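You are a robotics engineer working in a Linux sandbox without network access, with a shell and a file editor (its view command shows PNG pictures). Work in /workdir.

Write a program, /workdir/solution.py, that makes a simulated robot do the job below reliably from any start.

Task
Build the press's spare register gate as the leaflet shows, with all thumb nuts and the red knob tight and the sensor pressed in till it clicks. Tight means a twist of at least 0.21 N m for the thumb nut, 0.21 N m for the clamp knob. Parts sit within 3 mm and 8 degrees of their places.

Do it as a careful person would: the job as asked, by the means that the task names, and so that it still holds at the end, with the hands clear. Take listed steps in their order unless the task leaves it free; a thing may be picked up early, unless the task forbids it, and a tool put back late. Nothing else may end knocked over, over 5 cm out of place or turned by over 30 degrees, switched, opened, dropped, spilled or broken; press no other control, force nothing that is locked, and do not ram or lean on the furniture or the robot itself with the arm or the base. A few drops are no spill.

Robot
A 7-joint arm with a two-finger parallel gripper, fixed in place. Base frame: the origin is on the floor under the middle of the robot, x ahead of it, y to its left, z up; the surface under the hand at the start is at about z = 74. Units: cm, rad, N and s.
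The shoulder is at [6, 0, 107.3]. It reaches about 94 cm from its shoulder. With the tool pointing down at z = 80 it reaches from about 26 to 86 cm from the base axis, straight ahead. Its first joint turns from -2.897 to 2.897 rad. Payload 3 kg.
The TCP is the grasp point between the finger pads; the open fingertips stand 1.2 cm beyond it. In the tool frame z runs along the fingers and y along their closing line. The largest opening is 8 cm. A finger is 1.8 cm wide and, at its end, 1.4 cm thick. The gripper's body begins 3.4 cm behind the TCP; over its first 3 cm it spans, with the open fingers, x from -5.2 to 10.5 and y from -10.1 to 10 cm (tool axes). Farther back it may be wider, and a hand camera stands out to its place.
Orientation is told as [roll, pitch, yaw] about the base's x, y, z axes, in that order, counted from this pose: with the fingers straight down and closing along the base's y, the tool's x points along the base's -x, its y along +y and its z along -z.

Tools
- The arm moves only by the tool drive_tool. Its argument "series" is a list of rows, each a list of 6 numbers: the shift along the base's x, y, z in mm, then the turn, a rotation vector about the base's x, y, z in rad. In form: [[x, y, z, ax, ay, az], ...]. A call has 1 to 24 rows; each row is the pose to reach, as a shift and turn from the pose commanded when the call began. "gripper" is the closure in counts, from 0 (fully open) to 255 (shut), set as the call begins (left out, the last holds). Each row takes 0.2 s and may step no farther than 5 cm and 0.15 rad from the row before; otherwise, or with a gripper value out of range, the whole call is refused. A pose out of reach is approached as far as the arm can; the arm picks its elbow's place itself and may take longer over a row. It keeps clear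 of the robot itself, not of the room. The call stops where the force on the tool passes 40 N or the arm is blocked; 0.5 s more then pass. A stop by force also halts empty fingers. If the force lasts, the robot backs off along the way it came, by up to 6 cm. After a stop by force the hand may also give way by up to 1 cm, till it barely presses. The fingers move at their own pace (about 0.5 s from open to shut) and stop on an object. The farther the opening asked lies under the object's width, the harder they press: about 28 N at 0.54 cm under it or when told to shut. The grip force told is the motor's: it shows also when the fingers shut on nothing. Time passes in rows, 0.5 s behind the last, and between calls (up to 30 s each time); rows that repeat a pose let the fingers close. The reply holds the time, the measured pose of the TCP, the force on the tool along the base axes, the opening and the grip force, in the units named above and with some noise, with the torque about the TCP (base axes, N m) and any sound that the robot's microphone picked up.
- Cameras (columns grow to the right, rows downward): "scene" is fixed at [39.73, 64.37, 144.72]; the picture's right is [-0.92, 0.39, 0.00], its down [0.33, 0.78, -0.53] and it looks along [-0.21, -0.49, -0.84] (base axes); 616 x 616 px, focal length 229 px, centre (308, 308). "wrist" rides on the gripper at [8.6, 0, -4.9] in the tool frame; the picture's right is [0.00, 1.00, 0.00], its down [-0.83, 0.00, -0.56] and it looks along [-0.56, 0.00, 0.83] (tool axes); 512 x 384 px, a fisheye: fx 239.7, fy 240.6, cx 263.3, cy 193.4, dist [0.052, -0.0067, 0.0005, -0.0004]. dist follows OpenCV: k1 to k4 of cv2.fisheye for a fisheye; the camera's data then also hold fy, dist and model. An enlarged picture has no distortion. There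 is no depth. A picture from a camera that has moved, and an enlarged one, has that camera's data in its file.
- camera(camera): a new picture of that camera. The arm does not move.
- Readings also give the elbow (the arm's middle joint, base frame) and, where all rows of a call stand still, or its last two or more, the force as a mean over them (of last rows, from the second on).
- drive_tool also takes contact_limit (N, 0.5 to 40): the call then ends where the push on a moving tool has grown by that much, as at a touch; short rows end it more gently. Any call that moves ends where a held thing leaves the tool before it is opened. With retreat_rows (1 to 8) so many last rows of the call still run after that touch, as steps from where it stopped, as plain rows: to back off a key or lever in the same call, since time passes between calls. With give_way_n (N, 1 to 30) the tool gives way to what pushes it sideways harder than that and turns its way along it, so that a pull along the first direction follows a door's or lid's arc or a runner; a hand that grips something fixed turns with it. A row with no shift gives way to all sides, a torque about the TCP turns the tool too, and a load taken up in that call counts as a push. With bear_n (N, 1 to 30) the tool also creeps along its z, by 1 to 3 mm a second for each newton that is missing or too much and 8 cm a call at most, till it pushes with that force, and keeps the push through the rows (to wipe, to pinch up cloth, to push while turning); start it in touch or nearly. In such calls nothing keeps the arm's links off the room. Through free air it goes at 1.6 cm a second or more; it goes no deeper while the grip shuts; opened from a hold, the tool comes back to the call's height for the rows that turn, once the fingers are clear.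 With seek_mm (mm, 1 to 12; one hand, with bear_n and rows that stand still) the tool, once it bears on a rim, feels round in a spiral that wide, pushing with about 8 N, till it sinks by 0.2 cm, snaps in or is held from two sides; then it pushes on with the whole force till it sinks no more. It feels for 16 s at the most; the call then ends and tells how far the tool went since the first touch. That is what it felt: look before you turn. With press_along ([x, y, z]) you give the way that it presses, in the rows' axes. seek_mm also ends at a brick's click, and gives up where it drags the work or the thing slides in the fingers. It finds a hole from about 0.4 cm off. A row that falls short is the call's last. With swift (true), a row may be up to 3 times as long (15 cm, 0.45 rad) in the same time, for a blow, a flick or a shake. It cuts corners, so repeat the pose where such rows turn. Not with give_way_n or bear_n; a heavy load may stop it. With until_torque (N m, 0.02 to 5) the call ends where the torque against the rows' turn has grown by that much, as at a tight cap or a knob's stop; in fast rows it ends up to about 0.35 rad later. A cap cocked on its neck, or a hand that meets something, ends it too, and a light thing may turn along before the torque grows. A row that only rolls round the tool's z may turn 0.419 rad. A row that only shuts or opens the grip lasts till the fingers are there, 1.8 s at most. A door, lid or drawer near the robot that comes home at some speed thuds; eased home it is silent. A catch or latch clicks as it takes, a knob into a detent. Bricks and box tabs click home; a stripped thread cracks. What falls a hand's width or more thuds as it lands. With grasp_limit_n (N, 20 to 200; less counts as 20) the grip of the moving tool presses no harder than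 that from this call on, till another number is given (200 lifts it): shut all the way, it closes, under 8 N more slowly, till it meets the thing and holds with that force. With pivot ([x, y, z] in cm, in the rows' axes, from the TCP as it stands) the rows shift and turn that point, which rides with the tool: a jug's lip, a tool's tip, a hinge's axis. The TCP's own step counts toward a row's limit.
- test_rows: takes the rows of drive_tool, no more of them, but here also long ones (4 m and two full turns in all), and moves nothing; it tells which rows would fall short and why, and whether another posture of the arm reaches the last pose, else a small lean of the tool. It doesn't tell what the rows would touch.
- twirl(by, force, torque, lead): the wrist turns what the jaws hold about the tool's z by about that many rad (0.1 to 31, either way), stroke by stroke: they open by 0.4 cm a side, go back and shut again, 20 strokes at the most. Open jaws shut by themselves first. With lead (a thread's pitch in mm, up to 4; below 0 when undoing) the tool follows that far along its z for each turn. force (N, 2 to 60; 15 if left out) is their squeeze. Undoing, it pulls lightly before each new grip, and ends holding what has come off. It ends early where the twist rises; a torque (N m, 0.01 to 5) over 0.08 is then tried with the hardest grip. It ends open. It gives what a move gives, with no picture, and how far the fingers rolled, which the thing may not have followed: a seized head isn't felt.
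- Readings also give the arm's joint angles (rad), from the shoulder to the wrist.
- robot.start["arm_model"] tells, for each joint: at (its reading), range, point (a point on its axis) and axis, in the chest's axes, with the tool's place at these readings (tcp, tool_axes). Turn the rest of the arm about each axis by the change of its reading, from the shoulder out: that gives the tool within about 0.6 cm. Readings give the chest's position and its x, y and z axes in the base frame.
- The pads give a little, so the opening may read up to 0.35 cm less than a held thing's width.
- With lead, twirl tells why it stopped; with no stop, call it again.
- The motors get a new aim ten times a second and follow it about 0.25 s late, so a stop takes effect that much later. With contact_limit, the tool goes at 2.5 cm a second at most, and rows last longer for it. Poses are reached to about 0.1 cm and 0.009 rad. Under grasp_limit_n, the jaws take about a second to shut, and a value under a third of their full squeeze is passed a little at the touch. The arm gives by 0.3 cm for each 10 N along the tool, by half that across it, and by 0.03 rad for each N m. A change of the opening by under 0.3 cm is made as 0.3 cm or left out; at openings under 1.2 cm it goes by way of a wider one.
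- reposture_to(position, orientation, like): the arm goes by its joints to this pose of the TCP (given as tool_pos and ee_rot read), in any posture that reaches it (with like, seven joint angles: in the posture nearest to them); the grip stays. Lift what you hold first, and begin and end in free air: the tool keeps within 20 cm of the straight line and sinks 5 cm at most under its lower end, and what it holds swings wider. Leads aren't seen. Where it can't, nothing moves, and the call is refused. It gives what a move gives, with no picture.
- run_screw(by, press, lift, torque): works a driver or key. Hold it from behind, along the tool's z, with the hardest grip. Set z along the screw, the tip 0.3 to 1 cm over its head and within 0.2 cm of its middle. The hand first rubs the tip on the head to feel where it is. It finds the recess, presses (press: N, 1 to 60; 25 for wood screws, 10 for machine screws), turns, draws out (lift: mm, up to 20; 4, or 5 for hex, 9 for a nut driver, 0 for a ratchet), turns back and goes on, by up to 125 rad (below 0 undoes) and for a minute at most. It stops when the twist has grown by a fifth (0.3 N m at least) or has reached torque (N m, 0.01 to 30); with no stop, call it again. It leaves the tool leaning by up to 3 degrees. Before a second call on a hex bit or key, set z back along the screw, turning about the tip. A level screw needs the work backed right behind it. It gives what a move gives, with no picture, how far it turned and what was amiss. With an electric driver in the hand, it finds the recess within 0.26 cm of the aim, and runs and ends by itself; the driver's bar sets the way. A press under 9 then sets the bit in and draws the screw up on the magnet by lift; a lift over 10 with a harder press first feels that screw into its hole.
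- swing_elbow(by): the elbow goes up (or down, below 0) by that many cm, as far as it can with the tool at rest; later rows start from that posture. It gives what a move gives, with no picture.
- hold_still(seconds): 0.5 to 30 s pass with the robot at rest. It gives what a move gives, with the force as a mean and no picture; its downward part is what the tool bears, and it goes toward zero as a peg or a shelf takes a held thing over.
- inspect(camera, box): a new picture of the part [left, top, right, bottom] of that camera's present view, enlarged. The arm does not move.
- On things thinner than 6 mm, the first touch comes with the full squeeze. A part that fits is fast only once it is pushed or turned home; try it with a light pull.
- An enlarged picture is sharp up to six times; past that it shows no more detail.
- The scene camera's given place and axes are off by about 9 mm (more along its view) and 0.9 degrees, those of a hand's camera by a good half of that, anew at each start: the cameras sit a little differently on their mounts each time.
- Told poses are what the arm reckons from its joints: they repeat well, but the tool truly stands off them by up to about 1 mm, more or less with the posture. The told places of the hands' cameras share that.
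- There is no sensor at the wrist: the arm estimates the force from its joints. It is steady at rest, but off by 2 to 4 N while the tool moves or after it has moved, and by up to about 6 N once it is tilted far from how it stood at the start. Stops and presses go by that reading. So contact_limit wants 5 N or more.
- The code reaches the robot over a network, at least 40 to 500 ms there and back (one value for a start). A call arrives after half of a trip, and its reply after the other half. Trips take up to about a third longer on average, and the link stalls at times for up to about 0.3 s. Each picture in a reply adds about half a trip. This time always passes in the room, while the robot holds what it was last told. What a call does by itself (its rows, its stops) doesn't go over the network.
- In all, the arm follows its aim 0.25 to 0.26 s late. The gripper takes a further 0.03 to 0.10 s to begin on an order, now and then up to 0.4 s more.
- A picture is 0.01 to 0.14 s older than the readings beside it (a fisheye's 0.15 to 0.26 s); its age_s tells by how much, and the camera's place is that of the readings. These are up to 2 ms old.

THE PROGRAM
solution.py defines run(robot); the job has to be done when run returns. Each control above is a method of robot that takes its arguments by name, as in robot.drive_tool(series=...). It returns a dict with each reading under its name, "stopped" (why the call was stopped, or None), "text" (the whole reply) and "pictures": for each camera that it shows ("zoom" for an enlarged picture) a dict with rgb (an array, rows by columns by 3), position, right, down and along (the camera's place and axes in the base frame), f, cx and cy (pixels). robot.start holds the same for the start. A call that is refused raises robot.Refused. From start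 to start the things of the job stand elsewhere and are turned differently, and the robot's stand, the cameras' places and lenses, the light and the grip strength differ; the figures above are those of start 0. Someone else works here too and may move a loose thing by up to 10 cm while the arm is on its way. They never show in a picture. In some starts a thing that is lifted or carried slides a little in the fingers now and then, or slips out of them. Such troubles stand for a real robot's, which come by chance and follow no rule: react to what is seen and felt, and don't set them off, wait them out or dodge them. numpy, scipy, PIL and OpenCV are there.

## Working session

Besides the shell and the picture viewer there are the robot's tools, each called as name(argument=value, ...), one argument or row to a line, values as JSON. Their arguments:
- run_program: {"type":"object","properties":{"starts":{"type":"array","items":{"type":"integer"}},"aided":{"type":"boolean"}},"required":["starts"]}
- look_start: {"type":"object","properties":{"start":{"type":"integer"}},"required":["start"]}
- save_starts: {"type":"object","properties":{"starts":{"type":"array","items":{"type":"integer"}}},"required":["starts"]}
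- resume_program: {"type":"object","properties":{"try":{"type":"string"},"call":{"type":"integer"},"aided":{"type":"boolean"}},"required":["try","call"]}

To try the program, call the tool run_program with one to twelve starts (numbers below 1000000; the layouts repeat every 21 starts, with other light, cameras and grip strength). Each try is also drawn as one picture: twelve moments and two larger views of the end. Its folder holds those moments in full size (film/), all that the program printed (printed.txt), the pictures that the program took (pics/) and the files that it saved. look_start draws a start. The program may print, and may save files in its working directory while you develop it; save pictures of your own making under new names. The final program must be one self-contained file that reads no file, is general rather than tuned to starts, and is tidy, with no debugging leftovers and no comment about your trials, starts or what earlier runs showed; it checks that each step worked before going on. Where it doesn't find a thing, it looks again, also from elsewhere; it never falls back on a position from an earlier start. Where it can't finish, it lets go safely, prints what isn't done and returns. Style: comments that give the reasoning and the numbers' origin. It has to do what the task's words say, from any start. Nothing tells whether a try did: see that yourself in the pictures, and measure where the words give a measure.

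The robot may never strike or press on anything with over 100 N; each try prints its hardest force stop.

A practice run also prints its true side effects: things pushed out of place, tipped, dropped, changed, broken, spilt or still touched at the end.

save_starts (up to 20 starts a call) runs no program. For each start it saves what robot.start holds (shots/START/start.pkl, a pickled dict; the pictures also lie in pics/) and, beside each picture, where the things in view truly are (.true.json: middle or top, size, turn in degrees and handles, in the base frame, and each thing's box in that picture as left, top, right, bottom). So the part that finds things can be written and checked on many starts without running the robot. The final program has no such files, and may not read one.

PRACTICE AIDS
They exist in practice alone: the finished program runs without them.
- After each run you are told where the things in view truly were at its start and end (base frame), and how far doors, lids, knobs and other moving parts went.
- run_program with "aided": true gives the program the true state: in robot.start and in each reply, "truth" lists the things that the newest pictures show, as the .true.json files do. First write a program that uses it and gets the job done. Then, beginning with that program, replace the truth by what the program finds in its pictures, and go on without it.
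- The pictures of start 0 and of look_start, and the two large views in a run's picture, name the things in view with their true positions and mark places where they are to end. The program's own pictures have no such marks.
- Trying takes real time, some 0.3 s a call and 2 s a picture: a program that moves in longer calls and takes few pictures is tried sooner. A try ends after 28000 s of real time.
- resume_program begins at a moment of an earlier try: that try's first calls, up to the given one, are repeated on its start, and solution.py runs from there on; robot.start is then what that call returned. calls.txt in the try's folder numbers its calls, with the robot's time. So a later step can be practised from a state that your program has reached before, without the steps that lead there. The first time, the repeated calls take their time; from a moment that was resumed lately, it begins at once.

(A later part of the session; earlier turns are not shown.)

```bash
cd /workdir && cat src/50_arm.py src/55_grasp.py
```

```text
# ---------------------------------------------------------------- the arm
class Trouble(Exception):
    """A step did not work out."""


class Lost(Trouble):
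    """The part for a step is nowhere to be seen."""


def polar(T):
    """A tool pose as bearing, radius, height, yaw against the bearing, and lean (two numbers).

    Paths that are straight in these keep off the robot and inside the range of its last joint,
    which allows a yaw of -2.08 to 3.65 against the bearing.
    """
    upright = T @ DOWN
    axis = np.cross((0, 0, 1), upright[:3, 2])
    lean = axis * np.arctan2(norm(axis), upright[2, 2]) / max(norm(axis), 1e-9)
    yaw = yaw_of(turn(*-lean) @ upright)
    bearing = np.arctan2(T[1, 3], T[0, 3] - SHOULDER[0])
    return np.array([bearing, norm(T[:2, 3] - SHOULDER[:2]), T[2, 3], wrap(yaw - bearing - 0.785) + 0.785,
                     *apply(turn(z=-yaw), lean)[:2]])


def unpolar(v):
    bearing, radius, z, yaw, *lean = v
    return (shift(SHOULDER[0] + radius * np.cos(bearing), radius * np.sin(bearing), z)
            @ turn(z=bearing + yaw) @ turn(*lean) @ DOWN)


def counts(opening):
    """The opening falls evenly from 8 cm at 0 counts to none at 255."""
    return int(np.clip(255 * (1 - opening / 8.05), 0, 255))


class Arm:
    def __init__(self, robot):
        self.robot = robot
        model = robot.start["arm_model"]
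        chest = np.array(robot.start["chest position"])
        self.at, self.limits = np.array(model["at"]), np.array(model["range"])
        self.points, self.axes = np.array(model["point"]) + chest, np.array([unit(a) for a in model["axis"]])
        self.sounds = []
        self.read(robot.start)
        self.home = self.tool           # the tool's pose at the readings self.at
        self.aim, self.trust = self.tool, 0
        self.mount = np.eye(4)

    def read(self, reply):
        self.tool = shift(*reply["tool_pos"])
        self.tool[:3, :3] = Rotation.from_euler("xyz", reply["ee_rot"]).as_matrix() @ DOWN[:3, :3]
        self.joints, self.elbow, self.opening = reply["joint angles"], reply["elbow"], reply["gripper_width"]
        self.squeeze = reply["gripper_force"]  # DEV
        self.force, self.torque = np.array(reply["ft_force"]), np.array(reply["torque"])  # DEV
        self.stopped = reply["stopped"]
        self.sounds += [line for line in reply["text"].splitlines() if line.startswith("heard")]

    def drive(self, poses, **options):
        rows = [between(self.aim, T) * (10, 10, 10, 1, 1, 1) for T in poses]
        try:
            self.read(self.robot.drive_tool(series=np.round(rows, 5).tolist(), **options))
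        except self.robot.Refused as refusal:
            raise Trouble(f"a move was refused: {refusal}")
        self.aim = poses[-1]
        if self.stopped or "bear_n" in options:
            self.aim, self.trust = self.tool, 0

    def follow(self, poses, **options):
        """Drives through the poses, one row each; tells whether it got to the end.

        Rows count from the commanded pose, which is not told.  The measured pose scatters
        round it by half a millimetre, so a running mean of the difference keeps track of it.
        """
        poses = line(self.aim, poses[0], 4.5) + list(poses[1:])
        for k in range(0, len(poses), 24):
            self.drive(poses[k:k + 24], **options)
            off = between(self.aim, self.tool)
            if self.stopped or norm(off[:3]) > 2.5:
                self.aim, self.trust = self.tool, 0
                return False
            self.trust = 1 if norm(off[:3]) > 0.2 or norm(off[3:]) > 0.02 else min(self.trust + 1, 4)
            self.aim = moved(self.aim, off / self.trust)
        return True

    def glide(self, goal, step=1.5, rest=0, **options):
        """A straight move; `rest` rows at its end let the arm come to a stand."""
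        return self.follow(line(self.aim, goal, step) + [goal] * rest, **options)

    def rise(self, by, step=1.0, **options):
        return self.glide(shift(z=by) @ self.aim, step, **options)

    def rolls(self, by, step=0.4):
        """A row in which the fingers move, and then rows that only roll round the tool's z."""
        return [self.aim @ turn(z=a) for a in np.linspace(0, by, int(np.ceil(abs(by) / step)) + 1)]

    def set_opening(self, opening):
        self.drive([self.aim] * 2, gripper=counts(opening))
        if opening and not self.trust:          # rid of its load, the tool springs to the commanded pose
            self.aim, self.trust = self.tool, 1

    def forward(self, q):
        """For each row of joint angles: the tool's pose, and how it moves with them (a radian counting as 30 cm)."""
        R, t, columns = np.tile(np.eye(3), (len(q), 1, 1)), np.zeros((len(q), 3)), []
        for point, axis, angle in zip(self.points, self.axes, (q - self.at).T):
            columns.append((R @ axis, R @ point + t))
            R = R @ Rotation.from_rotvec(np.outer(angle, axis)).as_matrix()
            t = columns[-1][1] - R @ point
        tools = np.tile(np.eye(4), (len(q), 1, 1))
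        tools[:, :3, :3], tools[:, :3, 3] = R @ self.home[:3, :3], R @ self.home[:3, 3] + t
        return tools, np.stack([np.c_[np.cross(a, tools[:, :3, 3] - p) / 30, a] for a, p in columns], -1)

    def posture(self, poses):
        """The joint angles that reach each pose with the elbow up and the wrist unwound, and whether they do."""
        v = np.array([polar(T) for T in poses])
        q = np.c_[v[:, 0], np.tile((0.4, 0, 1.7, 0, 1.04), (len(v), 1)), -v[:, 3]]
        for _ in range(16):
            tools, J = self.forward(q)
            error = np.c_[(poses - tools)[:, :3, 3] / 30,
                          Rotation.from_matrix(poses[:, :3, :3] @ tools[:, :3, :3].transpose(0, 2, 1)).as_rotvec()]
            Jt = J.transpose(0, 2, 1)
            step = (Jt @ np.linalg.solve(J @ Jt + 0.003 * np.eye(6), error[..., None]))[..., 0]
            q = q + step / np.maximum(1, np.abs(step).max(1, keepdims=True) / 0.5)
        return q, norm(error, axis=1) < 0.01

    def slack(self, poses):
        """How far (rad) the joints stay from their limits at each pose; below zero out of reach."""
        q, reached = self.posture(poses)
        limits = self.limits.copy()
        limits[3, 0] = 0.5              # the elbow is straight at 0.47, and the arm is at its longest
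        return np.where(reached, np.minimum(q - limits[:, 0], limits[:, 1] - q).min(1), -1.0)

    def wound(self):
        """How far (rad) the shoulder has wandered from its usual posture, as it does over many moves."""
        return np.abs(self.joints - self.posture(self.tool[None])[0][0])[:3].max()

    def unwind(self):
        """Takes the usual posture again, high over the bench.

        A wound wrist bends by only 33 degrees, so the hand rises in line with the forearm where it has to.
        """
        self.rise(BENCH + 36 - self.aim[2, 3], 3)
        for _ in range(int(max(BENCH + 36 - self.aim[2, 3], 0) / 3)):
            toward = np.cross(self.aim[:3, 2], unit(self.aim[:3, 3] - self.elbow))
            self.follow([moved(self.aim, np.r_[0, 0, 3, toward * min(1, 0.12 / (norm(toward) + 1e-6))])])
        pose = unpolar((polar(self.tool)[0], 50, BENCH + 38, 0, 0, 0))
        try:
            self.read(self.robot.reposture_to(position=pose[:3, 3].tolist(), orientation=[0, 0, float(yaw_of(pose @ DOWN))],
                                              like=self.posture(pose[None])[0][0].tolist()))
        except self.robot.Refused as refusal:
            raise Trouble(f"a move was refused: {refusal}")
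        self.aim, self.trust = self.tool, 0

    def picture(self, point=None, radius=None):
        """A wrist picture enlarged round that point, or as wide as an enlarged one can be."""
        centre, half = np.array([263.0, 192.0]), 190
        if point is not None:
            q = apply(inv(self.tool @ CAMERA @ self.mount), point)
            half = int(np.clip(240 * radius / norm(q), 45, 190))
            centre = np.clip(fisheye(q, LENS) * 240 + centre, half, np.array([512, 384]) - half)
        box = [int(c + s * half) for s in (-1, 1) for c in centre]
        return self.develop(self.robot.inspect(camera="wrist", box=box)["pictures"]["zoom"])

    def develop(self, data):
        # The camera's place is taken from the tool's, so that both share any offset of the readings.
        pic = Picture(data, self.tool @ CAMERA, self.mount)
        pic.hand = [(hand_shape(round(self.opening, 1)), self.tool)]
        return pic


# ---------------------------------------------------------------- choosing a grasp
# Where the pads may take each part: the point between them, the part's axis along which they
# close (3: between x and y), the width there, and a price for holding it badly.  A price of POOR or more only serves
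# to move the part to a better spot.
POOR = 2.0
HOLDS = {
    BAR: [((x, 0, 1.0), 1, 2.8, price) for x, price in ((0, 0), (1, 0.4), (-1, 0.4), (2, 1.2), (-2, 1.2), (4, POOR),
                                                        (-4, POOR), (7, 3), (-7, 3))] + [((0, 0, 0.7), 2, 1.4, POOR)],
    FINGER: [((0, 0, 2.8), 1, 0.8, 0), ((0, 0, 3.3), 1, 0.8, 0.3), ((0, 0, 2.8), 0, 2.0, 0.4),
             ((0, 0, 2), 0, 2.0, POOR), ((0, 0, 2), 2, 4.0, POOR)],
    NUT: [((0, 0, 1.0), 1, 2.8, 0), ((0, 0, 0.8), 2, 1.6, POOR)],
    BLOCK: [((0, 0, 2.75), 1, 1.68, 0), ((0, 0, 3.05), 1, 1.68, 0.3), ((0, 0, 1.7), 1, 1.68, POOR),
            ((0, 0, 2.25), 2, 4.5, POOR), ((0, 0, 2.75), 3, 2.3, 2.5), ((0, 0, 4.1), 1, 0.6, 3), ((0, 0, 4.1), 3, 0.6, 3)],
    SPRING: [((0, 0, 1.1), 1, 1.6, 0), ((0, 0, 1.5), 1, 1.6, 0.3), ((0, 0, 1), 2, 2.0, POOR)],
    BRIDGE: [((0, 2, 0.6), 1, 6.4, 0), ((0, 2.3, 0.6), 0, 2.7, 1.0)] + [((x, 0, 0.6), 1, 2.4, POOR) for x in (-2.6, 2.6)],
    SENSOR: [((0, 0, 4.4), 1, 2.2, 0), ((0, 0, 2.78), 2, 5.55, POOR)] + [((0, 0, z), 1, 1.08, POOR) for z in (1.8, 1.0)],
    PAD: [((x, 0, 1.3), 1, 1.8, 0.3 * abs(x)) for x in (0, 1.5, -1.5)] + [((0, 0, 1.3), 0, 5.0, 0.6), ((0, 0, 1.1), 2, 2.2, POOR)],
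    GUIDE: [((x, 0, 1.0), 1, 2.4, 0.3 * abs(x)) for x in (0, 1.5, -1.5, 2.9, -2.9)]
    + [((0, 0, 0.7), 2, 1.4, POOR), ((0, 0, 0.7), 0, 7.6, POOR)],
    KNOB: [((0, 0, 1.0), 1, 3.2, 0), ((0, 0, 0.8), 2, 1.6, POOR)]}
HOLDS[DRIVE] = HOLDS[PINCH] = [((0, 0, z), 1, 2.4, 0.3 * abs(z)) for z in (0, 1.2, -1.2, 2.5, -2.5)]
MARGINS = (0.1, 0.2, 0.4, 0.8)          # room beside the hand ...
CRAMPED = np.array([1.5, 0.7, 0.2, 0])  # ... and the price of having no more
PLAY = 0.4                              # between each pad and the part on the way down
RELEASE = 0.2                           # and when they let go of it
# Makeshifts for a tight spot: less play, the hand set off to one side (cm), and their prices.
SQUEEZES = [(PLAY, 0, 0), (0.2, 0, 0.7)] + [(play, side * by, price) for side in SIDES for play, by, price
                                            in ((PLAY, 0.35, 0.7), (0.2, 0.35, 1.4), (PLAY, 0.65, 1.5))]
HOVER = 10                              # the height from which the hand comes down on a part
# The hand can pitch by 45 degrees one way and 30 the other before it meets the bench.  A fallen part
# is therefore stood up 15 degrees short, and settles by itself: a block tips over only from 25.
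TIP = np.pi / 12
DETOUR = 3.5                            # the price from which it pays to set a part down and take it anew
PAD_POINTS = np.array([(x, 0, z) for x in np.linspace(-0.9, 0.9, 19) for z in np.linspace(-0.7, 1.2, 20)])

# The tool's pose in the part's frame, and where the part is set down on its way (None: in its seat).
Plan = collections.namedtuple("Plan", "price thing width play grasp stage")


@functools.cache
def symmetries(kind):
    spins = [turn(z=a) for a in np.linspace(0, 2 * np.pi, kind.spins or 24, endpoint=False)]
    if kind in (BLOCK, SENSOR, NUT, KNOB):
        return np.array(spins)
    middle = shift(z=kind.shape.middle[2])
    return np.array(spins + [s @ middle @ turn(y=np.pi) @ inv(middle) for s in spins])


@functools.cache
def grasps(kind):
    """(price, width, the tool's pose in the part's frame), with the hand pitched every 15 degrees."""
    out = []
    # How far the point lies beyond the TCP, and the price of that.  The drive roller goes so deep between
    # the tables that only the last of the fingers fits beside it; a shallow grip helps to turn a low part over.
    depths = [(0.75, 0)] if kind is DRIVE else [(0.5, 0), (0.85, POOR)]
    for (point, axis, width, price), (depth, extra) in itertools.product(HOLDS[kind], depths):
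        closing = (turn(z=np.pi / 2), np.eye(4), turn(x=np.pi / 2), turn(z=np.pi / 4))[axis]
        for way, pitch in itertools.product((0, np.pi) if kind.spins == 1 or axis == 2 else (0,), np.arange(-11, 13) * np.pi / 12):
            out.append((max(price, extra) + extra / 4, width, shift(*point) @ closing @ turn(y=pitch) @ turn(z=way) @ DOWN @ shift(z=-depth)))
    return out


def lean_price(tools):
    """The hand may lean by up to 0.9 rad, though less on the camera's side, and little across the jaws."""
    lean = np.arccos(np.clip(-tools[:, 2, 2], -1, 1))
    across = np.abs(tools[:, 2, 1])
    return np.where((lean < 0.9) & (across < 0.55), 1.5 * lean ** 2 + across, np.inf)


def bite(kind, width, grasp):
    """How widely (cm, rms) the pads touch the part."""
    gap = kind.shape.distance(apply(grasp, PAD_POINTS + (0, width / 2, 0)))
    pts = PAD_POINTS[gap < min(gap.min(), 0.1) + 0.02]
    return norm(pts.std(0)) if len(pts) > 5 else 0.0


class Planner:
    def __init__(self, arm, scene, thing):
        self.arm, self.scene, self.thing, self.kind = arm, scene, thing, thing.kind
        self.reliefs = {}

    def gaps(self, pose, tools, opening):
        spot = tuple(np.round(apply(pose, self.kind.shape.middle)))
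        if spot not in self.reliefs:
            self.reliefs[spot] = Relief(self.scene, np.array(spot), 0.1, MARGINS, [self.thing])
        return self.reliefs[spot].gaps(tools, hand_points(round(opening, 1)))

    def reach_price(self, tools):
        slack = np.minimum(*self.arm.slack(np.vstack([tools, shift(z=HOVER) @ tools])).reshape(2, -1))
        return np.where(slack > 0.1, 2 * np.maximum(0.4 - slack, 0), np.inf)

    def leaning(self, pose, grasp):
        return lean_price(pose @ symmetries(self.kind) @ grasp).min()

    def options(self, pose, grasp, near):
        """The turns of the part into itself that leave the hand upright enough, and their prices."""
        turns = symmetries(self.kind)
        price = lean_price(pose @ turns @ grasp)
        turns, price = turns[price < np.inf], price[price < np.inf]
        # Of equally good ones, the one that needs least turning of the hand.
        return turns, price + 0.03 * np.abs([polar(T)[3] - polar(near)[3] for T in pose @ turns @ grasp])

    def pick(self, pose, width, grasp, aside):
        """The price of taking the part at that pose, the pads' play, and the grasp, turned and raised as need be.

        With `aside` the pads may also take it off their middle.
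        """
        turns, base = self.options(pose, grasp, self.arm.tool)
        best = np.inf, None, None
        if not len(turns):
            return best
        upright = pose @ turns @ grasp
        base = base + self.reach_price(upright)
        for miss in self.scene.misses:
            base += [1.5 * (norm(between(miss, T) * (1, 1, 1, 3, 3, 3)) < 1) for T in upright]
        for play, by, extra in SQUEEZES:
            if base.min() + extra < best[0] and (aside or not by) and width + 2 * play <= 8:
                tools = upright @ shift(x=by)
                gaps = np.minimum(*(self.gaps(pose, T, width + 2 * play) for T in (tools, tools @ shift(z=-2))))
                lift = np.maximum(0.2 - gaps, 0)
                price = base + extra + CRAMPED[:, None] + 2 * lift
                margin, k = np.unravel_index(price.argmin(), price.shape)
                held = inv(pose) @ shift(z=lift[margin, k]) @ tools[k]
                hold = bite(self.kind, width, held)
                price = price[margin, k] + 8 * max(0.38 - hold, 0)
                if hold > 0.2 and price < best[0]:
                    best = price, play, held
        return best

    def settles(self, pose, rest, hinge):
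        """Whether the part, let go tipped about that axis, falls to that rest: its middle has to be over its foot."""
        shape = self.kind.shape
        heights = apply(rest, shape.skin(0.5))[:, 2]
        foot = (shape.skin(0.5)[heights < heights.min() + 0.05] - shape.middle) @ pose[:3, :3].T @ np.cross(hinge, (0, 0, 1))
        return foot.min() < -0.15 and foot.max() > 0.15

    def place(self, goal, width, grasp, near, tips=(0,)):
        """The price of setting the part down at the goal, and its pose against the goal as it is let go."""
        best, skin = (np.inf, None), self.kind.shape.skin(1.0)
        for tip in tips:
            turns, price = self.options(goal, grasp @ turn(y=tip), near)
            if len(turns):
                tools = goal @ turns @ grasp @ turn(y=tip)
                tools[:, 2, 3] += [apply(goal, skin)[:, 2].min() - apply(T @ inv(grasp), skin)[:, 2].min() for T in tools]
                if tip:
                    price += [0 if self.settles(T @ inv(grasp), goal @ S, T[:3, 1]) else np.inf for T, S in zip(tools, turns)]
                gaps = self.gaps(goal, tools, width + 2 * RELEASE)
                price += np.where(gaps > 0.05, CRAMPED[:, None] + 4 * np.maximum(0.2 - gaps, 0), np.inf).min(0)
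                price += self.reach_price(tools) + 6 * abs(tip)
                if price.min() < best[0]:
                    best = price.min(), inv(goal) @ tools[price.argmin()] @ inv(grasp)
        return best

    def arc(self, goal, width, grasp):
        """The longest clockwise stroke of the hand round a stud: its price, the nut's turn at its start, its length."""
        if grasp[2, 2] > -0.997:        # a leaning hand cannot roll about the stud
            return np.inf, None, 0
        step = 0.1
        turns = np.array([turn(z=a) for a in np.arange(3.5, -1.95, -step) - polar(goal @ grasp)[3]])
        tools = goal @ turns @ grasp
        free = (self.gaps(goal, tools, width + 2 * PLAY) > 0.12) & (self.reach_price(tools) < np.inf)
        best = np.inf, None, 0
        for cramped, row in zip(CRAMPED[1:], free[1:]):
            for clear, run in itertools.groupby(range(len(row)), row.__getitem__):
                run = list(run)
                n = min(len(run) - 1, 30)
                if clear and n > 6 and cramped + 1 / (n * step) < best[0]:
                    best = cramped + 1 / (n * step), turns[run[(len(run) - n) // 2]], n * step
        return best

    def carry(self, start, goal, final=True):
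        """The cheapest way to bring the part from one pose to the other with one grasp, or None."""
        screwed, tips = final and self.kind in SCREWED, (0,) if final else (0, TIP, -TIP)
        options = [(price + self.leaning(start, G) + min(self.leaning(goal, G @ turn(y=a)) for a in tips), price, width, G)
                   for price, width, G in grasps(self.kind) if (price < POOR or not final) and not (screwed and G[2, 2] > -0.99)]
        best, limit = None, 9.0 if final else 11.0
        for least, price, width, grasp in sorted(options, key=lambda o: o[0]):
            if least >= limit:
                break
            taking, play, grasp = self.pick(start, width, grasp, not final)
            price += taking
            if price < limit:
                price += (self.arc(goal, width, grasp) if screwed else self.place(goal, width, grasp, start @ grasp, tips))[0]
            if price < limit:
                best, limit = Plan(price, self.thing, width, play, grasp, None if final else goal), price
        return best

    def effort(self, pose):
        """The least price of lifting the part from that pose."""
        best = np.inf
        for price, width, grasp in sorted(grasps(self.kind), key=lambda g: g[0] + self.leaning(pose, g[2])):
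            if price + self.leaning(pose, grasp) < best:
                best = min(best, price + self.pick(pose, width, grasp, True)[0])
        return best

    def stages(self):
        """For each way the part can lie, the roomiest spot on the bench within easy reach."""
        scene, shape = self.scene, self.kind.shape
        spots = apply(scene.base.pose, [(x, y, 0) for x in range(-26, 32, 2) for y in range(-44, 45, 2)])
        spots = spots[[scene.inland(p) > shape.size / 2 + 4 for p in spots]]
        awkward = (0.5 * np.maximum(np.abs(norm(spots[:, :2] - SHOULDER[:2], axis=1) - 50) - 8, 0)
                   + 0.04 * norm(spots - self.thing.middle, axis=1))
        margins = np.array([1.5, 3, 4.5, 6, 8])
        relief = Relief(scene, scene.base.middle, 0.5, margins, [self.thing])
        found = []
        for rest in self.kind.bench_rests:
            for yaw in self.kind.yaws(rest, 0.8 * shape.size):
                lying = turn(z=yaw_of(scene.base.pose) + yaw) @ rest
                poses = np.array([shift(*p) @ lying for p in spots])
                room = ((relief.gaps(poses, shape.skin(1.5)) > -0.2) * margins[:, None]).max(0)
                if room.any():
                    found.append(poses[np.where(room > 0, room - awkward, -np.inf).argmax()])
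        return found

    def cheapest(self, start, stages):
        plans = [self.carry(start, stage, False) for stage in stages]
        return min(filter(None, plans), key=lambda plan: plan.price, default=None)

    def detour(self, goal):
        """The first move of the shortest way to the goal over up to three stages, or None."""
        stages = self.stages()
        ends = [stage for stage in stages if (plan := self.carry(stage, goal)) and plan.price < DETOUR]
        for _ in range(3):
            if plan := self.cheapest(self.thing.pose, ends):
                return plan
            stages = [stage for stage in stages if not any(stage is end for end in ends)]
            ends = [stage for stage in stages if any(self.carry(stage, end, False) for end in ends)]
        return None

    def behind(self, way, length):
        """For a push along that way: the opening and the tool's first pose, with a fingertip behind the part."""
        thing = self.thing
        skin = apply(thing.pose, thing.shape.skin(0.5))
        foot, top = skin[:, 2].min(), skin[:, 2].max()
        rear = ((thing.middle - skin) @ way)[np.abs(np.cross(thing.middle - skin, way)[:, 2]) < 1.2].max()
        yaw, roll, pitch = np.reshape(np.meshgrid(np.arange(24) * np.pi / 12, (0, 0.3, -0.3), np.linspace(-0.5, 0.5, 5)), (3, -1))
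        turns = np.array([turn(z=np.arctan2(way[1], way[0]) + c) @ turn(a, b) @ DOWN for c, a, b in zip(yaw, roll, pitch)])
        with_part, without = (Relief(self.scene, thing.middle, 0.1, (0.2,), but) for but in ([], [thing]))
        best = np.inf, None
        # Both fingers shut, or either of them alone; close behind the part, or with room for any turn of the tip.
        for (opening, y), back in itertools.product(((0, 0), (8, 4.7), (8, -4.7)), (1.1, 1.9)):
            tools = shift(*(thing.middle - (rear + back) * way)[:2], foot) @ turns @ shift(0, -y, -1.2)
            lift = np.maximum(0.15 - with_part.gaps(tools, hand_points(opening))[0], 0)
            for ahead in np.linspace(0, back + length, 12)[1:]:
                low = lift < top - foot - 0.5
                gaps = without.gaps(shift(*ahead * way) @ tools[low], hand_points(opening))[0]
                lift[low] = np.maximum(lift[low], 0.15 - gaps)
            tools[:, 2, 3] += lift
            # A low push with a flat side of an upright finger is the steadiest.
            price = np.where(lift < top - foot - 0.5, lift + np.hypot(roll, pitch) + 0.5 * np.abs(np.sin(2 * yaw)), np.inf)
            price += self.reach_price(tools)
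            if price.min() < best[0]:
                k = price.argmin()
                best = price[k], (opening, tools[k], shift(*(back - 0.8 + length) * way) @ tools[k])
        return best[1]

    def shove(self):
        """A push that slides the part to where it is easiest to take: the opening and the tool's two poses, or None."""
        thing, scene, others = self.thing, self.scene, self.scene.blockers(self.thing)
        snug = min(scene.clearance(thing.shape, thing.pose, others), 0) - 0.15
        here, options = thing.pose, []
        for way in [np.array([np.cos(a), np.sin(a), 0]) for a in np.arange(16) * np.pi / 8]:
            for length in np.arange(0.5, 7, 0.5):
                pose = shift(*length * way) @ here
                if scene.clearance(thing.shape, pose, others) < snug or scene.inland(thing.middle + length * way) < 4:
                    break
                if length in (1.5, 3.5, 6.5) and (push := self.behind(way, length)):
                    options.append((min(self.effort(pose), 12) - 0.2 * length, push))
        return min(options, key=lambda o: o[0], default=(0, None))[1]
```

```bash
cd /workdir && cat src/60_survey.py src/65_handle.py
```

```text
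# ---------------------------------------------------------------- getting about and looking round
# Turn against the base, pitch and distance of the views that calibrate the camera: turns of over a
# quarter circle show its sideways error, and the pitches its error in height.
CALIBRATION_VIEWS = ((-1.2, 0.1, 30), (0, 0.55, 29), (1.3, 0.1, 30), (2.6, 0.25, 29), (1.3, 0.45, 29), (0, 0, 32))
# Spots in the gate's frame whose pictures, each 40 cm wide, cover the bench within the arm's reach.
SURVEY_SPOTS = ((-4, 36), (14, 24), (14, -8), (18, -38), (-8, -42), (-12, -18), (-12, 10))
AROUND = (-1.2, 0.8, 2.8)               # turns of the hand, a third of a circle apart, that its last joint allows


def view_pose(point, distance, yaw, pitch):
    """The tool's pose that has the point in the middle of the picture."""
    return shift(*point) @ turn(z=yaw) @ turn(y=pitch) @ DOWN @ shift(*-apply(CAMERA, (0, 0, distance)))


class Surveyor:
    def __init__(self, robot):
        self.arm = Arm(robot)
        self.scene = None
        self.held = None                # the thing in the hand,
        self.grip = None                # its pose in the tool's frame,
        self.width = None               # and the opening on it
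        self.spot = None                # where the hand was last at work

    def carried_points(self):
        pts = hand_points(round(self.arm.opening, 1))
        return pts if self.held is None else np.vstack([pts, apply(self.grip, self.held.shape.skin(0.6))])

    def route(self, corners):
        """Poses through these polar ones, three to a row, lifted 1.5 cm clear of all that is in the way.

        They also keep 5 cm over the bench, higher than any part that someone may have moved.
        """
        path = [unpolar(corners[0])]
        for a, b in zip(corners, corners[1:]):
            # Rows of at most 4 cm and 0.13 rad.
            rows = max(norm((b - a)[:3] * (max(a[1], b[1]), 1, 1)) / 4, (abs(b[0] + b[3] - a[0] - a[3]) + norm((b - a)[4:])) / 0.13)
            path += [unpolar(v) for v in np.linspace(a, b, 3 * int(rows) + 4)[1:]]
        path = np.array(path)
        if self.scene is not None:
            relief = Relief(self.scene, self.scene.base.middle, 0.5, (1.5,), [self.held])
            relief.widened[0] = np.maximum(relief.widened[0], self.scene.bench + 3.5)
            need = path[:, 2, 3] + 1.5 - relief.gaps(path, self.carried_points())[0]
            need = np.maximum(path[:, 2, 3], maximum_filter1d(need, 5))
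            path[:, 2, 3] = np.minimum(np.maximum.accumulate(need), np.maximum.accumulate(need[::-1])[::-1])
        return path[::3]

    def way(self, goal):
        """The rows to the goal: straight up, over whatever is in the way, and straight down."""
        arm = self.arm
        a, b = polar(arm.aim), polar(goal)
        path = self.route([a, b])
        if arm.slack(path).min() < 0.1:
            # Only from 45 to 62 cm off the shoulder can the hand take every turn and lean.
            easy = [np.r_[v[0], np.clip(v[1], 45, 62), v[2:]] for v in (a, b)]
            path = max(path, self.route([a, *easy, b]), key=lambda p: np.minimum(arm.slack(p) - 0.1, 0).sum())
        poses = [arm.aim]
        for k, corner in enumerate(list(path) + [goal]):
            if norm(between(poses[-1], corner)) > 0.05:
                if 0 < k < len(path):
                    poses += line(poses[-1], corner, 4.5, 0.14)
                else:           # at either end the arm gets a row to catch up, so that it cuts no corner
                    poses += [poses[-1]] * (k > 0) + line(poses[-1], corner, 2.5) + [corner]
        return poses[1:] + [goal, goal]

    def travel(self, goal):
        arm = self.arm
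        if arm.wound() > (1.2 if self.held is None else 2.0):
            note("unwind first", np.array(arm.joints))  # DEV
            arm.unwind()
        there = arm.follow(self.way(goal))
        if not arm.stopped and (not there or (abs(arm.joints[4]) > 1.9 and arm.joints[5] < 0)):
            note("unwind", there, np.array(arm.joints), polar(goal))  # DEV
            arm.unwind()
            arm.follow(self.way(goal))
        self.track()
        if norm(between(arm.tool, goal)) > 0.5:
            raise Trouble(f"the arm did not get where it should: {arm.stopped or 'out of reach'}")

    def track(self):
        if self.held is not None:
            self.held.pose = self.arm.tool @ self.grip

    def shoot(self, pose, point, radius):
        self.travel(pose)
        time.sleep(0.3)                 # a picture may be 0.26 s old, and the arm has to stand by then
        return self.arm.picture(point, radius)

    def look_at(self, point, distance, radius, views, thing=None):
        """Pictures of that point from different places, one for each of the views as far as the arm gets there.

        A view is the hand's turn and pitch, and is kept as nearly as its reach and a free sight of the thing allow.
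        At a pitch of 0.6 the camera would look straight down.
        """
        bearing = np.arctan2(point[1], point[0] - SHOULDER[0])
        sides, pitches = np.reshape(np.meshgrid(np.arange(-1.6, 3.3, 0.4), (0.45, 0.25, 0.05, -0.15, -0.35)), (2, -1))
        poses = np.array([view_pose(point, distance, bearing + a, b) for a, b in zip(sides, pitches)])
        free = Relief(self.scene, point, 0.5, (2.5,)).gaps(poses, self.carried_points())[0] > 2.5
        free &= self.arm.slack(poses) > 0.2
        hidden = np.array([2 * self.scene.hidden(thing, pose) if thing else 0 for pose in poses])
        pics, eyes = [], (poses @ CAMERA)[:, :3, 3]
        for side, pitch in views:
            if free.any():
                k = np.where(free, 0.4 * np.abs(sides - side) + np.abs(pitches - pitch) + hidden, np.inf).argmin()
                pics.append(self.shoot(poses[k], point, radius))
                free &= norm(eyes - eyes[k], axis=1) > 0.2 * distance
        return pics

    def examine(self, thing):
        """Close, slanting pictures of a thing from three sides."""
        radius = thing.shape.size / 2 + 3
        return self.look_at(thing.middle, max(20, 2 * radius), radius, [(side, 0.05) for side in AROUND], thing)

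    def verify(self, thing, pics=None):
        """Measures a doubtful thing closely.  Tells whether it is there, and keeps it in the scene only then."""
        scene, seen = self.scene, thing.pose
        pics = pics or self.examine(thing)
        # From one side alone, even a drawing may pass for a part.
        thing.pose, merit = scene.study(thing, pics) if len(pics) > 1 else (seen, 0)
        note("verify", thing.kind.name, apply(inv(scene.base.pose) @ seen, thing.shape.middle), apply(inv(scene.base.pose), thing.middle), thing.pose[2, :3], merit, truly(thing))  # DEV
        if pics: show("verify", pics, [thing])  # DEV
        thing.studied = merit > 0.45
        if not thing.studied:
            scene.disbelieve(thing, seen)
        return thing.studied

    def take_in(self, view, first=False):
        """Brings the scene up to date; the likeliest places of a part that is still missing get a close look."""
        scene = self.scene
        for thing in scene.recheck(view):
            self.verify(thing)
        for thing in scene.discover(view):
            if not first:               # it may have fallen, and a nut upside down looks much the same from above
                self.verify(thing)
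        scene.mask(view.pics)
        for kind in COUNTS:
            if scene.missing(kind):
                for merit, pose in scene.find(kind, view, scene.missing(kind) + 2, kind.rests):
                    if merit > 0.15 and scene.missing(kind):
                        note("maybe", kind.name, merit)  # DEV
                        scene.things.append(Thing(kind, pose))
                        self.verify(scene.things[-1])
        scene.map_clutter(view)

    def find_base(self):
        """Finds the base in the first picture, else in a sweep from side to side, and calibrates on it."""
        arm = self.arm
        for bearing in (None, 0, 0.6, 1.2, -0.6, -1.2):
            if bearing is None:
                pic = arm.develop(arm.robot.start["pictures"]["wrist"])
            else:
                self.travel(unpolar((bearing, 42, BENCH + 38, 0, 0, 0.2)))
                pic = arm.develop(arm.robot.camera(camera="wrist")["pictures"]["wrist"])
            found = spot_base(pic)
            if not found or found[0][1] < 0.45:
                continue
            base, pics = found[0][0], []
            for yaw, pitch, distance in CALIBRATION_VIEWS:
                middle = apply(base, (0, 0, 3))
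                pose = view_pose(middle, distance, yaw_of(base) + yaw, pitch)
                if arm.slack(pose[None])[0] > 0.1:
                    pics.append(self.shoot(pose, middle, 0.52 * distance))
            mount, base, misfit = calibrate(pics, base)
            note("calibrated", mount[:3, 3], base[:3, 3], misfit, len(pics))  # DEV
            if len(pics) >= 4 and misfit < 1.2:
                arm.mount, self.scene = mount, Scene(base, pics)
                return pics
        raise Trouble("the gate's base was not found")

    def survey(self, pics=()):
        """Looks over the whole bench."""
        scene = self.scene
        pics = list(pics)
        for spot in SURVEY_SPOTS:
            pics += self.look_at(apply(scene.base.pose, (*spot, 0)), 37, 18.5, [(0, 0.45)])
        corners = apply(scene.base.pose, [(x, y, 0) for x in (-28, 36) for y in (-60, 54)])[:, :2]
        view = TopView(pics, corners.min(0), corners.max(0), scene.bench + 1)
        first = scene.outline is None
        if first:
            scene.map_bench(view)
        self.take_in(view, first)

    def look_round(self, point):
        """Looks at what lies within 15 cm of a point, from above and from two sides because the towers hide much."""
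        point = np.array([*point[:2], self.scene.bench])
        if pics := self.look_at(point, 34, 18, ((-1.2, 0.25), (0.4, 0.45), (2.0, 0.25))):
            self.take_in(TopView(pics, point[:2] - 16, point[:2] + 16, point[2] + 1))

    def search(self):
        """Looks ever more widely for as long as any part is missing."""
        scene = self.scene
        if scene.missing(*COUNTS):
            self.survey()
        if scene.missing(*COUNTS):
            scene.ghosts = []
        for spot in ((0, 8), (0, -8)) + SURVEY_SPOTS:
            if scene.missing(*COUNTS):
                self.look_round(apply(scene.base.pose, (*spot, 0)))


# ---------------------------------------------------------------- handling a part
def displacement(shape, A, B):
    """How far any point of the shape moves from one pose to the other."""
    return norm(apply(A, shape.skin(2.0)) - apply(B, shape.skin(2.0)), axis=1).max()


class Handler(Surveyor):
    def measure(self, thing, grasp):
        """Measures a part from two heights on the way down to it; tells whether it lies where it was known to."""
        arm, scene, known = self.arm, self.scene, thing.pose
        blockers = scene.blockers(thing)
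        pics, merit = [arm.picture(thing.middle, thing.shape.size / 2 + 3)], 0
        if scene.hidden(thing, arm.tool) < 0.5:
            thing.pose, merit = scene.locate(thing.kind, known, pics, 1.0, blockers, 0.1)
        elif thing.studied:             # a tower is in the way, so the views from the sides have to do
            merit = 1
        note("far", merit, between(known, thing.pose))  # DEV
        if merit > (0.3 if thing.studied else 0.55):
            if displacement(thing.shape, known, thing.pose) > 0.5:
                thing.studied = False
                return False
            arm.glide(shift(z=2) @ thing.pose @ grasp @ shift(z=-2), 2.0, rest=2)
            if scene.hidden(thing, arm.tool) > 0.5:
                return True
            pics.append(arm.picture(thing.middle, thing.shape.size / 2 + 1))
            windows = (0.25, 0.15, 0.08, 0.08)
            sigma = np.array([0.3, 0.3, 0.05, 0.005, 0.005, 0.05])
            thing.pose = fit(thing.shape, thing.pose, pics, sigma, windows, blockers)[0]
            merit = fit(thing.shape, thing.pose, pics[1:], 0.03 * FLAT, windows[2:], blockers)[1]
            note("near", merit, between(known, thing.pose), "low", apply(thing.pose, thing.shape.skin(0.5))[:, 2].min() - scene.bench, truly(thing))  # DEV
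            show("take", pics, [thing])  # DEV
            if merit > (0.25 if thing.studied else 0.4):
                return True
            arm.rise(HOVER, 2.5)
        show("gone", pics, [thing])  # DEV
        thing.pose = known
        if not self.verify(thing):
            raise Trouble(f"the {thing.kind.name} is not where it was")
        return False

    def take(self, plan):
        """Grips the part and lifts it; returns False if it has moved so far that it needs a new plan."""
        arm, thing, grasp = self.arm, plan.thing, plan.grasp
        self.spot, arm.sounds = thing.middle, []
        self.scene.misses.append(thing.pose @ grasp)        # till it has worked
        self.travel(shift(z=HOVER) @ thing.pose @ grasp)
        arm.set_opening(plan.width + 2 * plan.play)
        if not self.measure(thing, grasp):
            if norm(thing.middle - self.spot) > 0.4:
                self.scene.misses.pop()
            return False
        tool = thing.pose @ grasp
        arm.follow(line(arm.aim, tool @ shift(z=-2), 0.5) + line(tool @ shift(z=-2), tool, 0.4), contact_limit=7)
        note("down", arm.stopped, between(tool, arm.tool), arm.force)  # DEV
        there = norm(between(tool, arm.tool)[:3]) < 0.3
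        if there:
            arm.set_opening(0)
        note("shut", arm.opening, plan.width, arm.force, arm.squeeze)  # DEV
        if not there or not -0.45 < arm.opening - plan.width < 0.25:
            arm.set_opening(max(plan.width + 2 * plan.play, arm.opening))
            raise Trouble(f"the fingers did not get hold of the {thing.kind.name}")
        self.scene.misses.pop()
        # The jaws centre and square the part; the rest of its pose in the hand is as measured.
        off = inv(arm.tool) @ tool
        self.held, self.width, thing.studied = thing, arm.opening, False
        self.grip = shift(off[0, 3], 0, off[2, 3]) @ turn(y=rotvec(off)[1]) @ inv(grasp)
        for _ in range(4):              # till the camera has a free view of it
            arm.rise(3, 0.8, rest=1)
            self.track()
            if self.scene.hidden(thing, arm.tool) < 0.3:
                break
        self.check_grip()
        return True

    def dislodge(self, thing):
        """Pushes a part out of a corner where the fingers cannot get at it, once it is sure to lie there."""
        arm, scene = self.arm, self.scene
        self.spot = thing.middle
        if thing.studied:
            push = Planner(arm, scene, thing).shove()
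            if push is None:
                scene.disbelieve(thing, thing.pose)
                raise Trouble(f"no way was found to take the {thing.kind.name}")
            opening, start, end = push
            arm.set_opening(opening)
            self.travel(shift(z=3) @ start)
            if arm.glide(start, 0.4, contact_limit=7):
                arm.glide(end, 0.4, contact_limit=10)
            slid = between(start, arm.tool)[:3] * (1, 1, 0)
            note("shoved", opening, arm.stopped, between(start, end), slid, "lean", np.degrees(np.arccos(-start[2, 2])))  # DEV
            arm.glide(shift(*-0.3 * unit(between(start, end)[:3])) @ arm.aim)
            arm.rise(6, rest=1)
            thing.pose = shift(*slid * max(1 - 0.7 / (norm(slid) + 1e-6), 0)) @ thing.pose
        if not self.verify(thing):
            raise Trouble(f"the {thing.kind.name} is not where it was")

    def holding(self):
        return self.held is not None and self.arm.opening > self.width - 0.3

    def check_grip(self):
        """Measures how the part lies in the hand; returns the picture."""
        arm, thing = self.arm, self.held
        self.track()
        if not self.holding():
            raise Trouble(f"the {thing.kind.name} slipped out of the hand")
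        pic = arm.picture(thing.middle, min(thing.shape.size / 2 + 1.5, 7))
        # Between the pads a part can only slide, and that mostly downward, or swing about the closing line.
        axes, closing = np.eye(4), arm.tool[:3, 1]
        level = unit(np.cross(closing, (0, 0, 1)))
        axes[:3, :3] = np.c_[level, closing, np.cross(level, closing)]
        pose, support = refit(thing.shape, thing.pose, [pic], np.array([0.07, 0.03, 0.1, 0.005, 0.03, 0.005]),
                              (0.25, 0, 1.2, 0, 0.4, 0), self.scene.blockers(thing), axes)
        was, thing.pose = thing.pose, pose  # DEV
        note("in hand", support, apply(inv(axes), thing.middle - apply(was, thing.shape.middle)), between(was, pose)[3:] @ closing, arm.opening, truly(thing))  # DEV
        show("hand", [pic], [thing])  # DEV
        if support < 0.4:
            raise Trouble(f"the {thing.kind.name} cannot be made out in the hand")
        self.grip = inv(arm.tool) @ pose
        self.track()
        return pic

    def let_go(self, rise):
        self.arm.set_opening(self.width + 0.1 + 2 * RELEASE)
        self.held = None
        self.arm.rise(rise, rest=2)

    def set_down(self, stage):
        """Sets the part down gently at the stage; tells whether the hand had room for that."""
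        arm, thing = self.arm, self.held
        for _ in range(3):
            grip = self.grip
            price, spin = Planner(arm, self.scene, thing).place(stage, self.width, inv(grip), arm.tool, (0, TIP, -TIP))
            if price == np.inf:
                return False
            self.travel(shift(z=2) @ stage @ spin @ inv(grip))
            self.check_grip()
            if displacement(thing.shape, grip, self.grip) < 0.3:
                break
        self.touch_down(stage @ spin @ inv(self.grip))
        thing.pose = stage
        return True

    def touch_down(self, tool):
        for push in (6, 12):            # a leaning hand may feel 6 N in free air
            self.arm.glide(shift(z=-0.1) @ tool, 0.3, contact_limit=push)
            if self.arm.tool[2, 3] < tool[2, 3] + 0.2:
                break
        self.track()
        note("set down", self.arm.stopped, between(tool, self.arm.tool))  # DEV
        self.let_go(5)

    def put_away(self):
        """Sets what the hand holds on a free spot of the bench, as it best can."""
        arm, thing = self.arm, self.held
        planner = Planner(arm, self.scene, thing)
        stages = sorted(planner.stages(),
                        key=lambda stage: planner.place(stage, self.width, inv(self.grip), arm.tool)[0])
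        if not stages:
            raise Trouble(f"there is no room to set the {thing.kind.name} down")
        try:
            self.check_grip()
            if self.set_down(stages[0]):
                return
        except Trouble:
            if not self.holding():
                raise
        # Its pose in the hand is unknown or awkward: the hand keeps its lean and goes down till it touches.
        low = apply(arm.tool, self.carried_points())[:, 2].min()
        tool = shift(*(apply(stages[0], thing.shape.middle) - thing.middle)[:2], self.scene.bench - low) @ arm.tool
        self.travel(shift(z=3) @ tool)
        self.touch_down(shift(z=-1) @ tool)

    def lower(self, goal, gap):
        """Lowers the part to within `gap` of the goal, feeling for the way in where it meets a rim."""
        arm, thing = self.arm, self.held

        def home():
            self.track()
            return thing.middle[2] - apply(goal, thing.shape.middle)[2] < gap

        tool = goal @ inv(self.grip)
        for first in (True, False):
            arm.glide(shift(*(arm.aim - tool)[:2, 3], -0.1) @ tool, 0.25, contact_limit=6)
            note("lowered", arm.stopped is None, between(tool, arm.tool), arm.force)  # DEV
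            if not home():
                self.check_grip()           # it may have slid, and so be lower than it seems
            if first and not home():
                arm.drive([arm.aim] * 2, bear_n=7, seek_mm=3, press_along=[0, 0, -1])
                note("sought", (arm.stopped or "")[:20], between(tool, arm.tool), arm.force)  # DEV
            if home():
                return True
        return False
```

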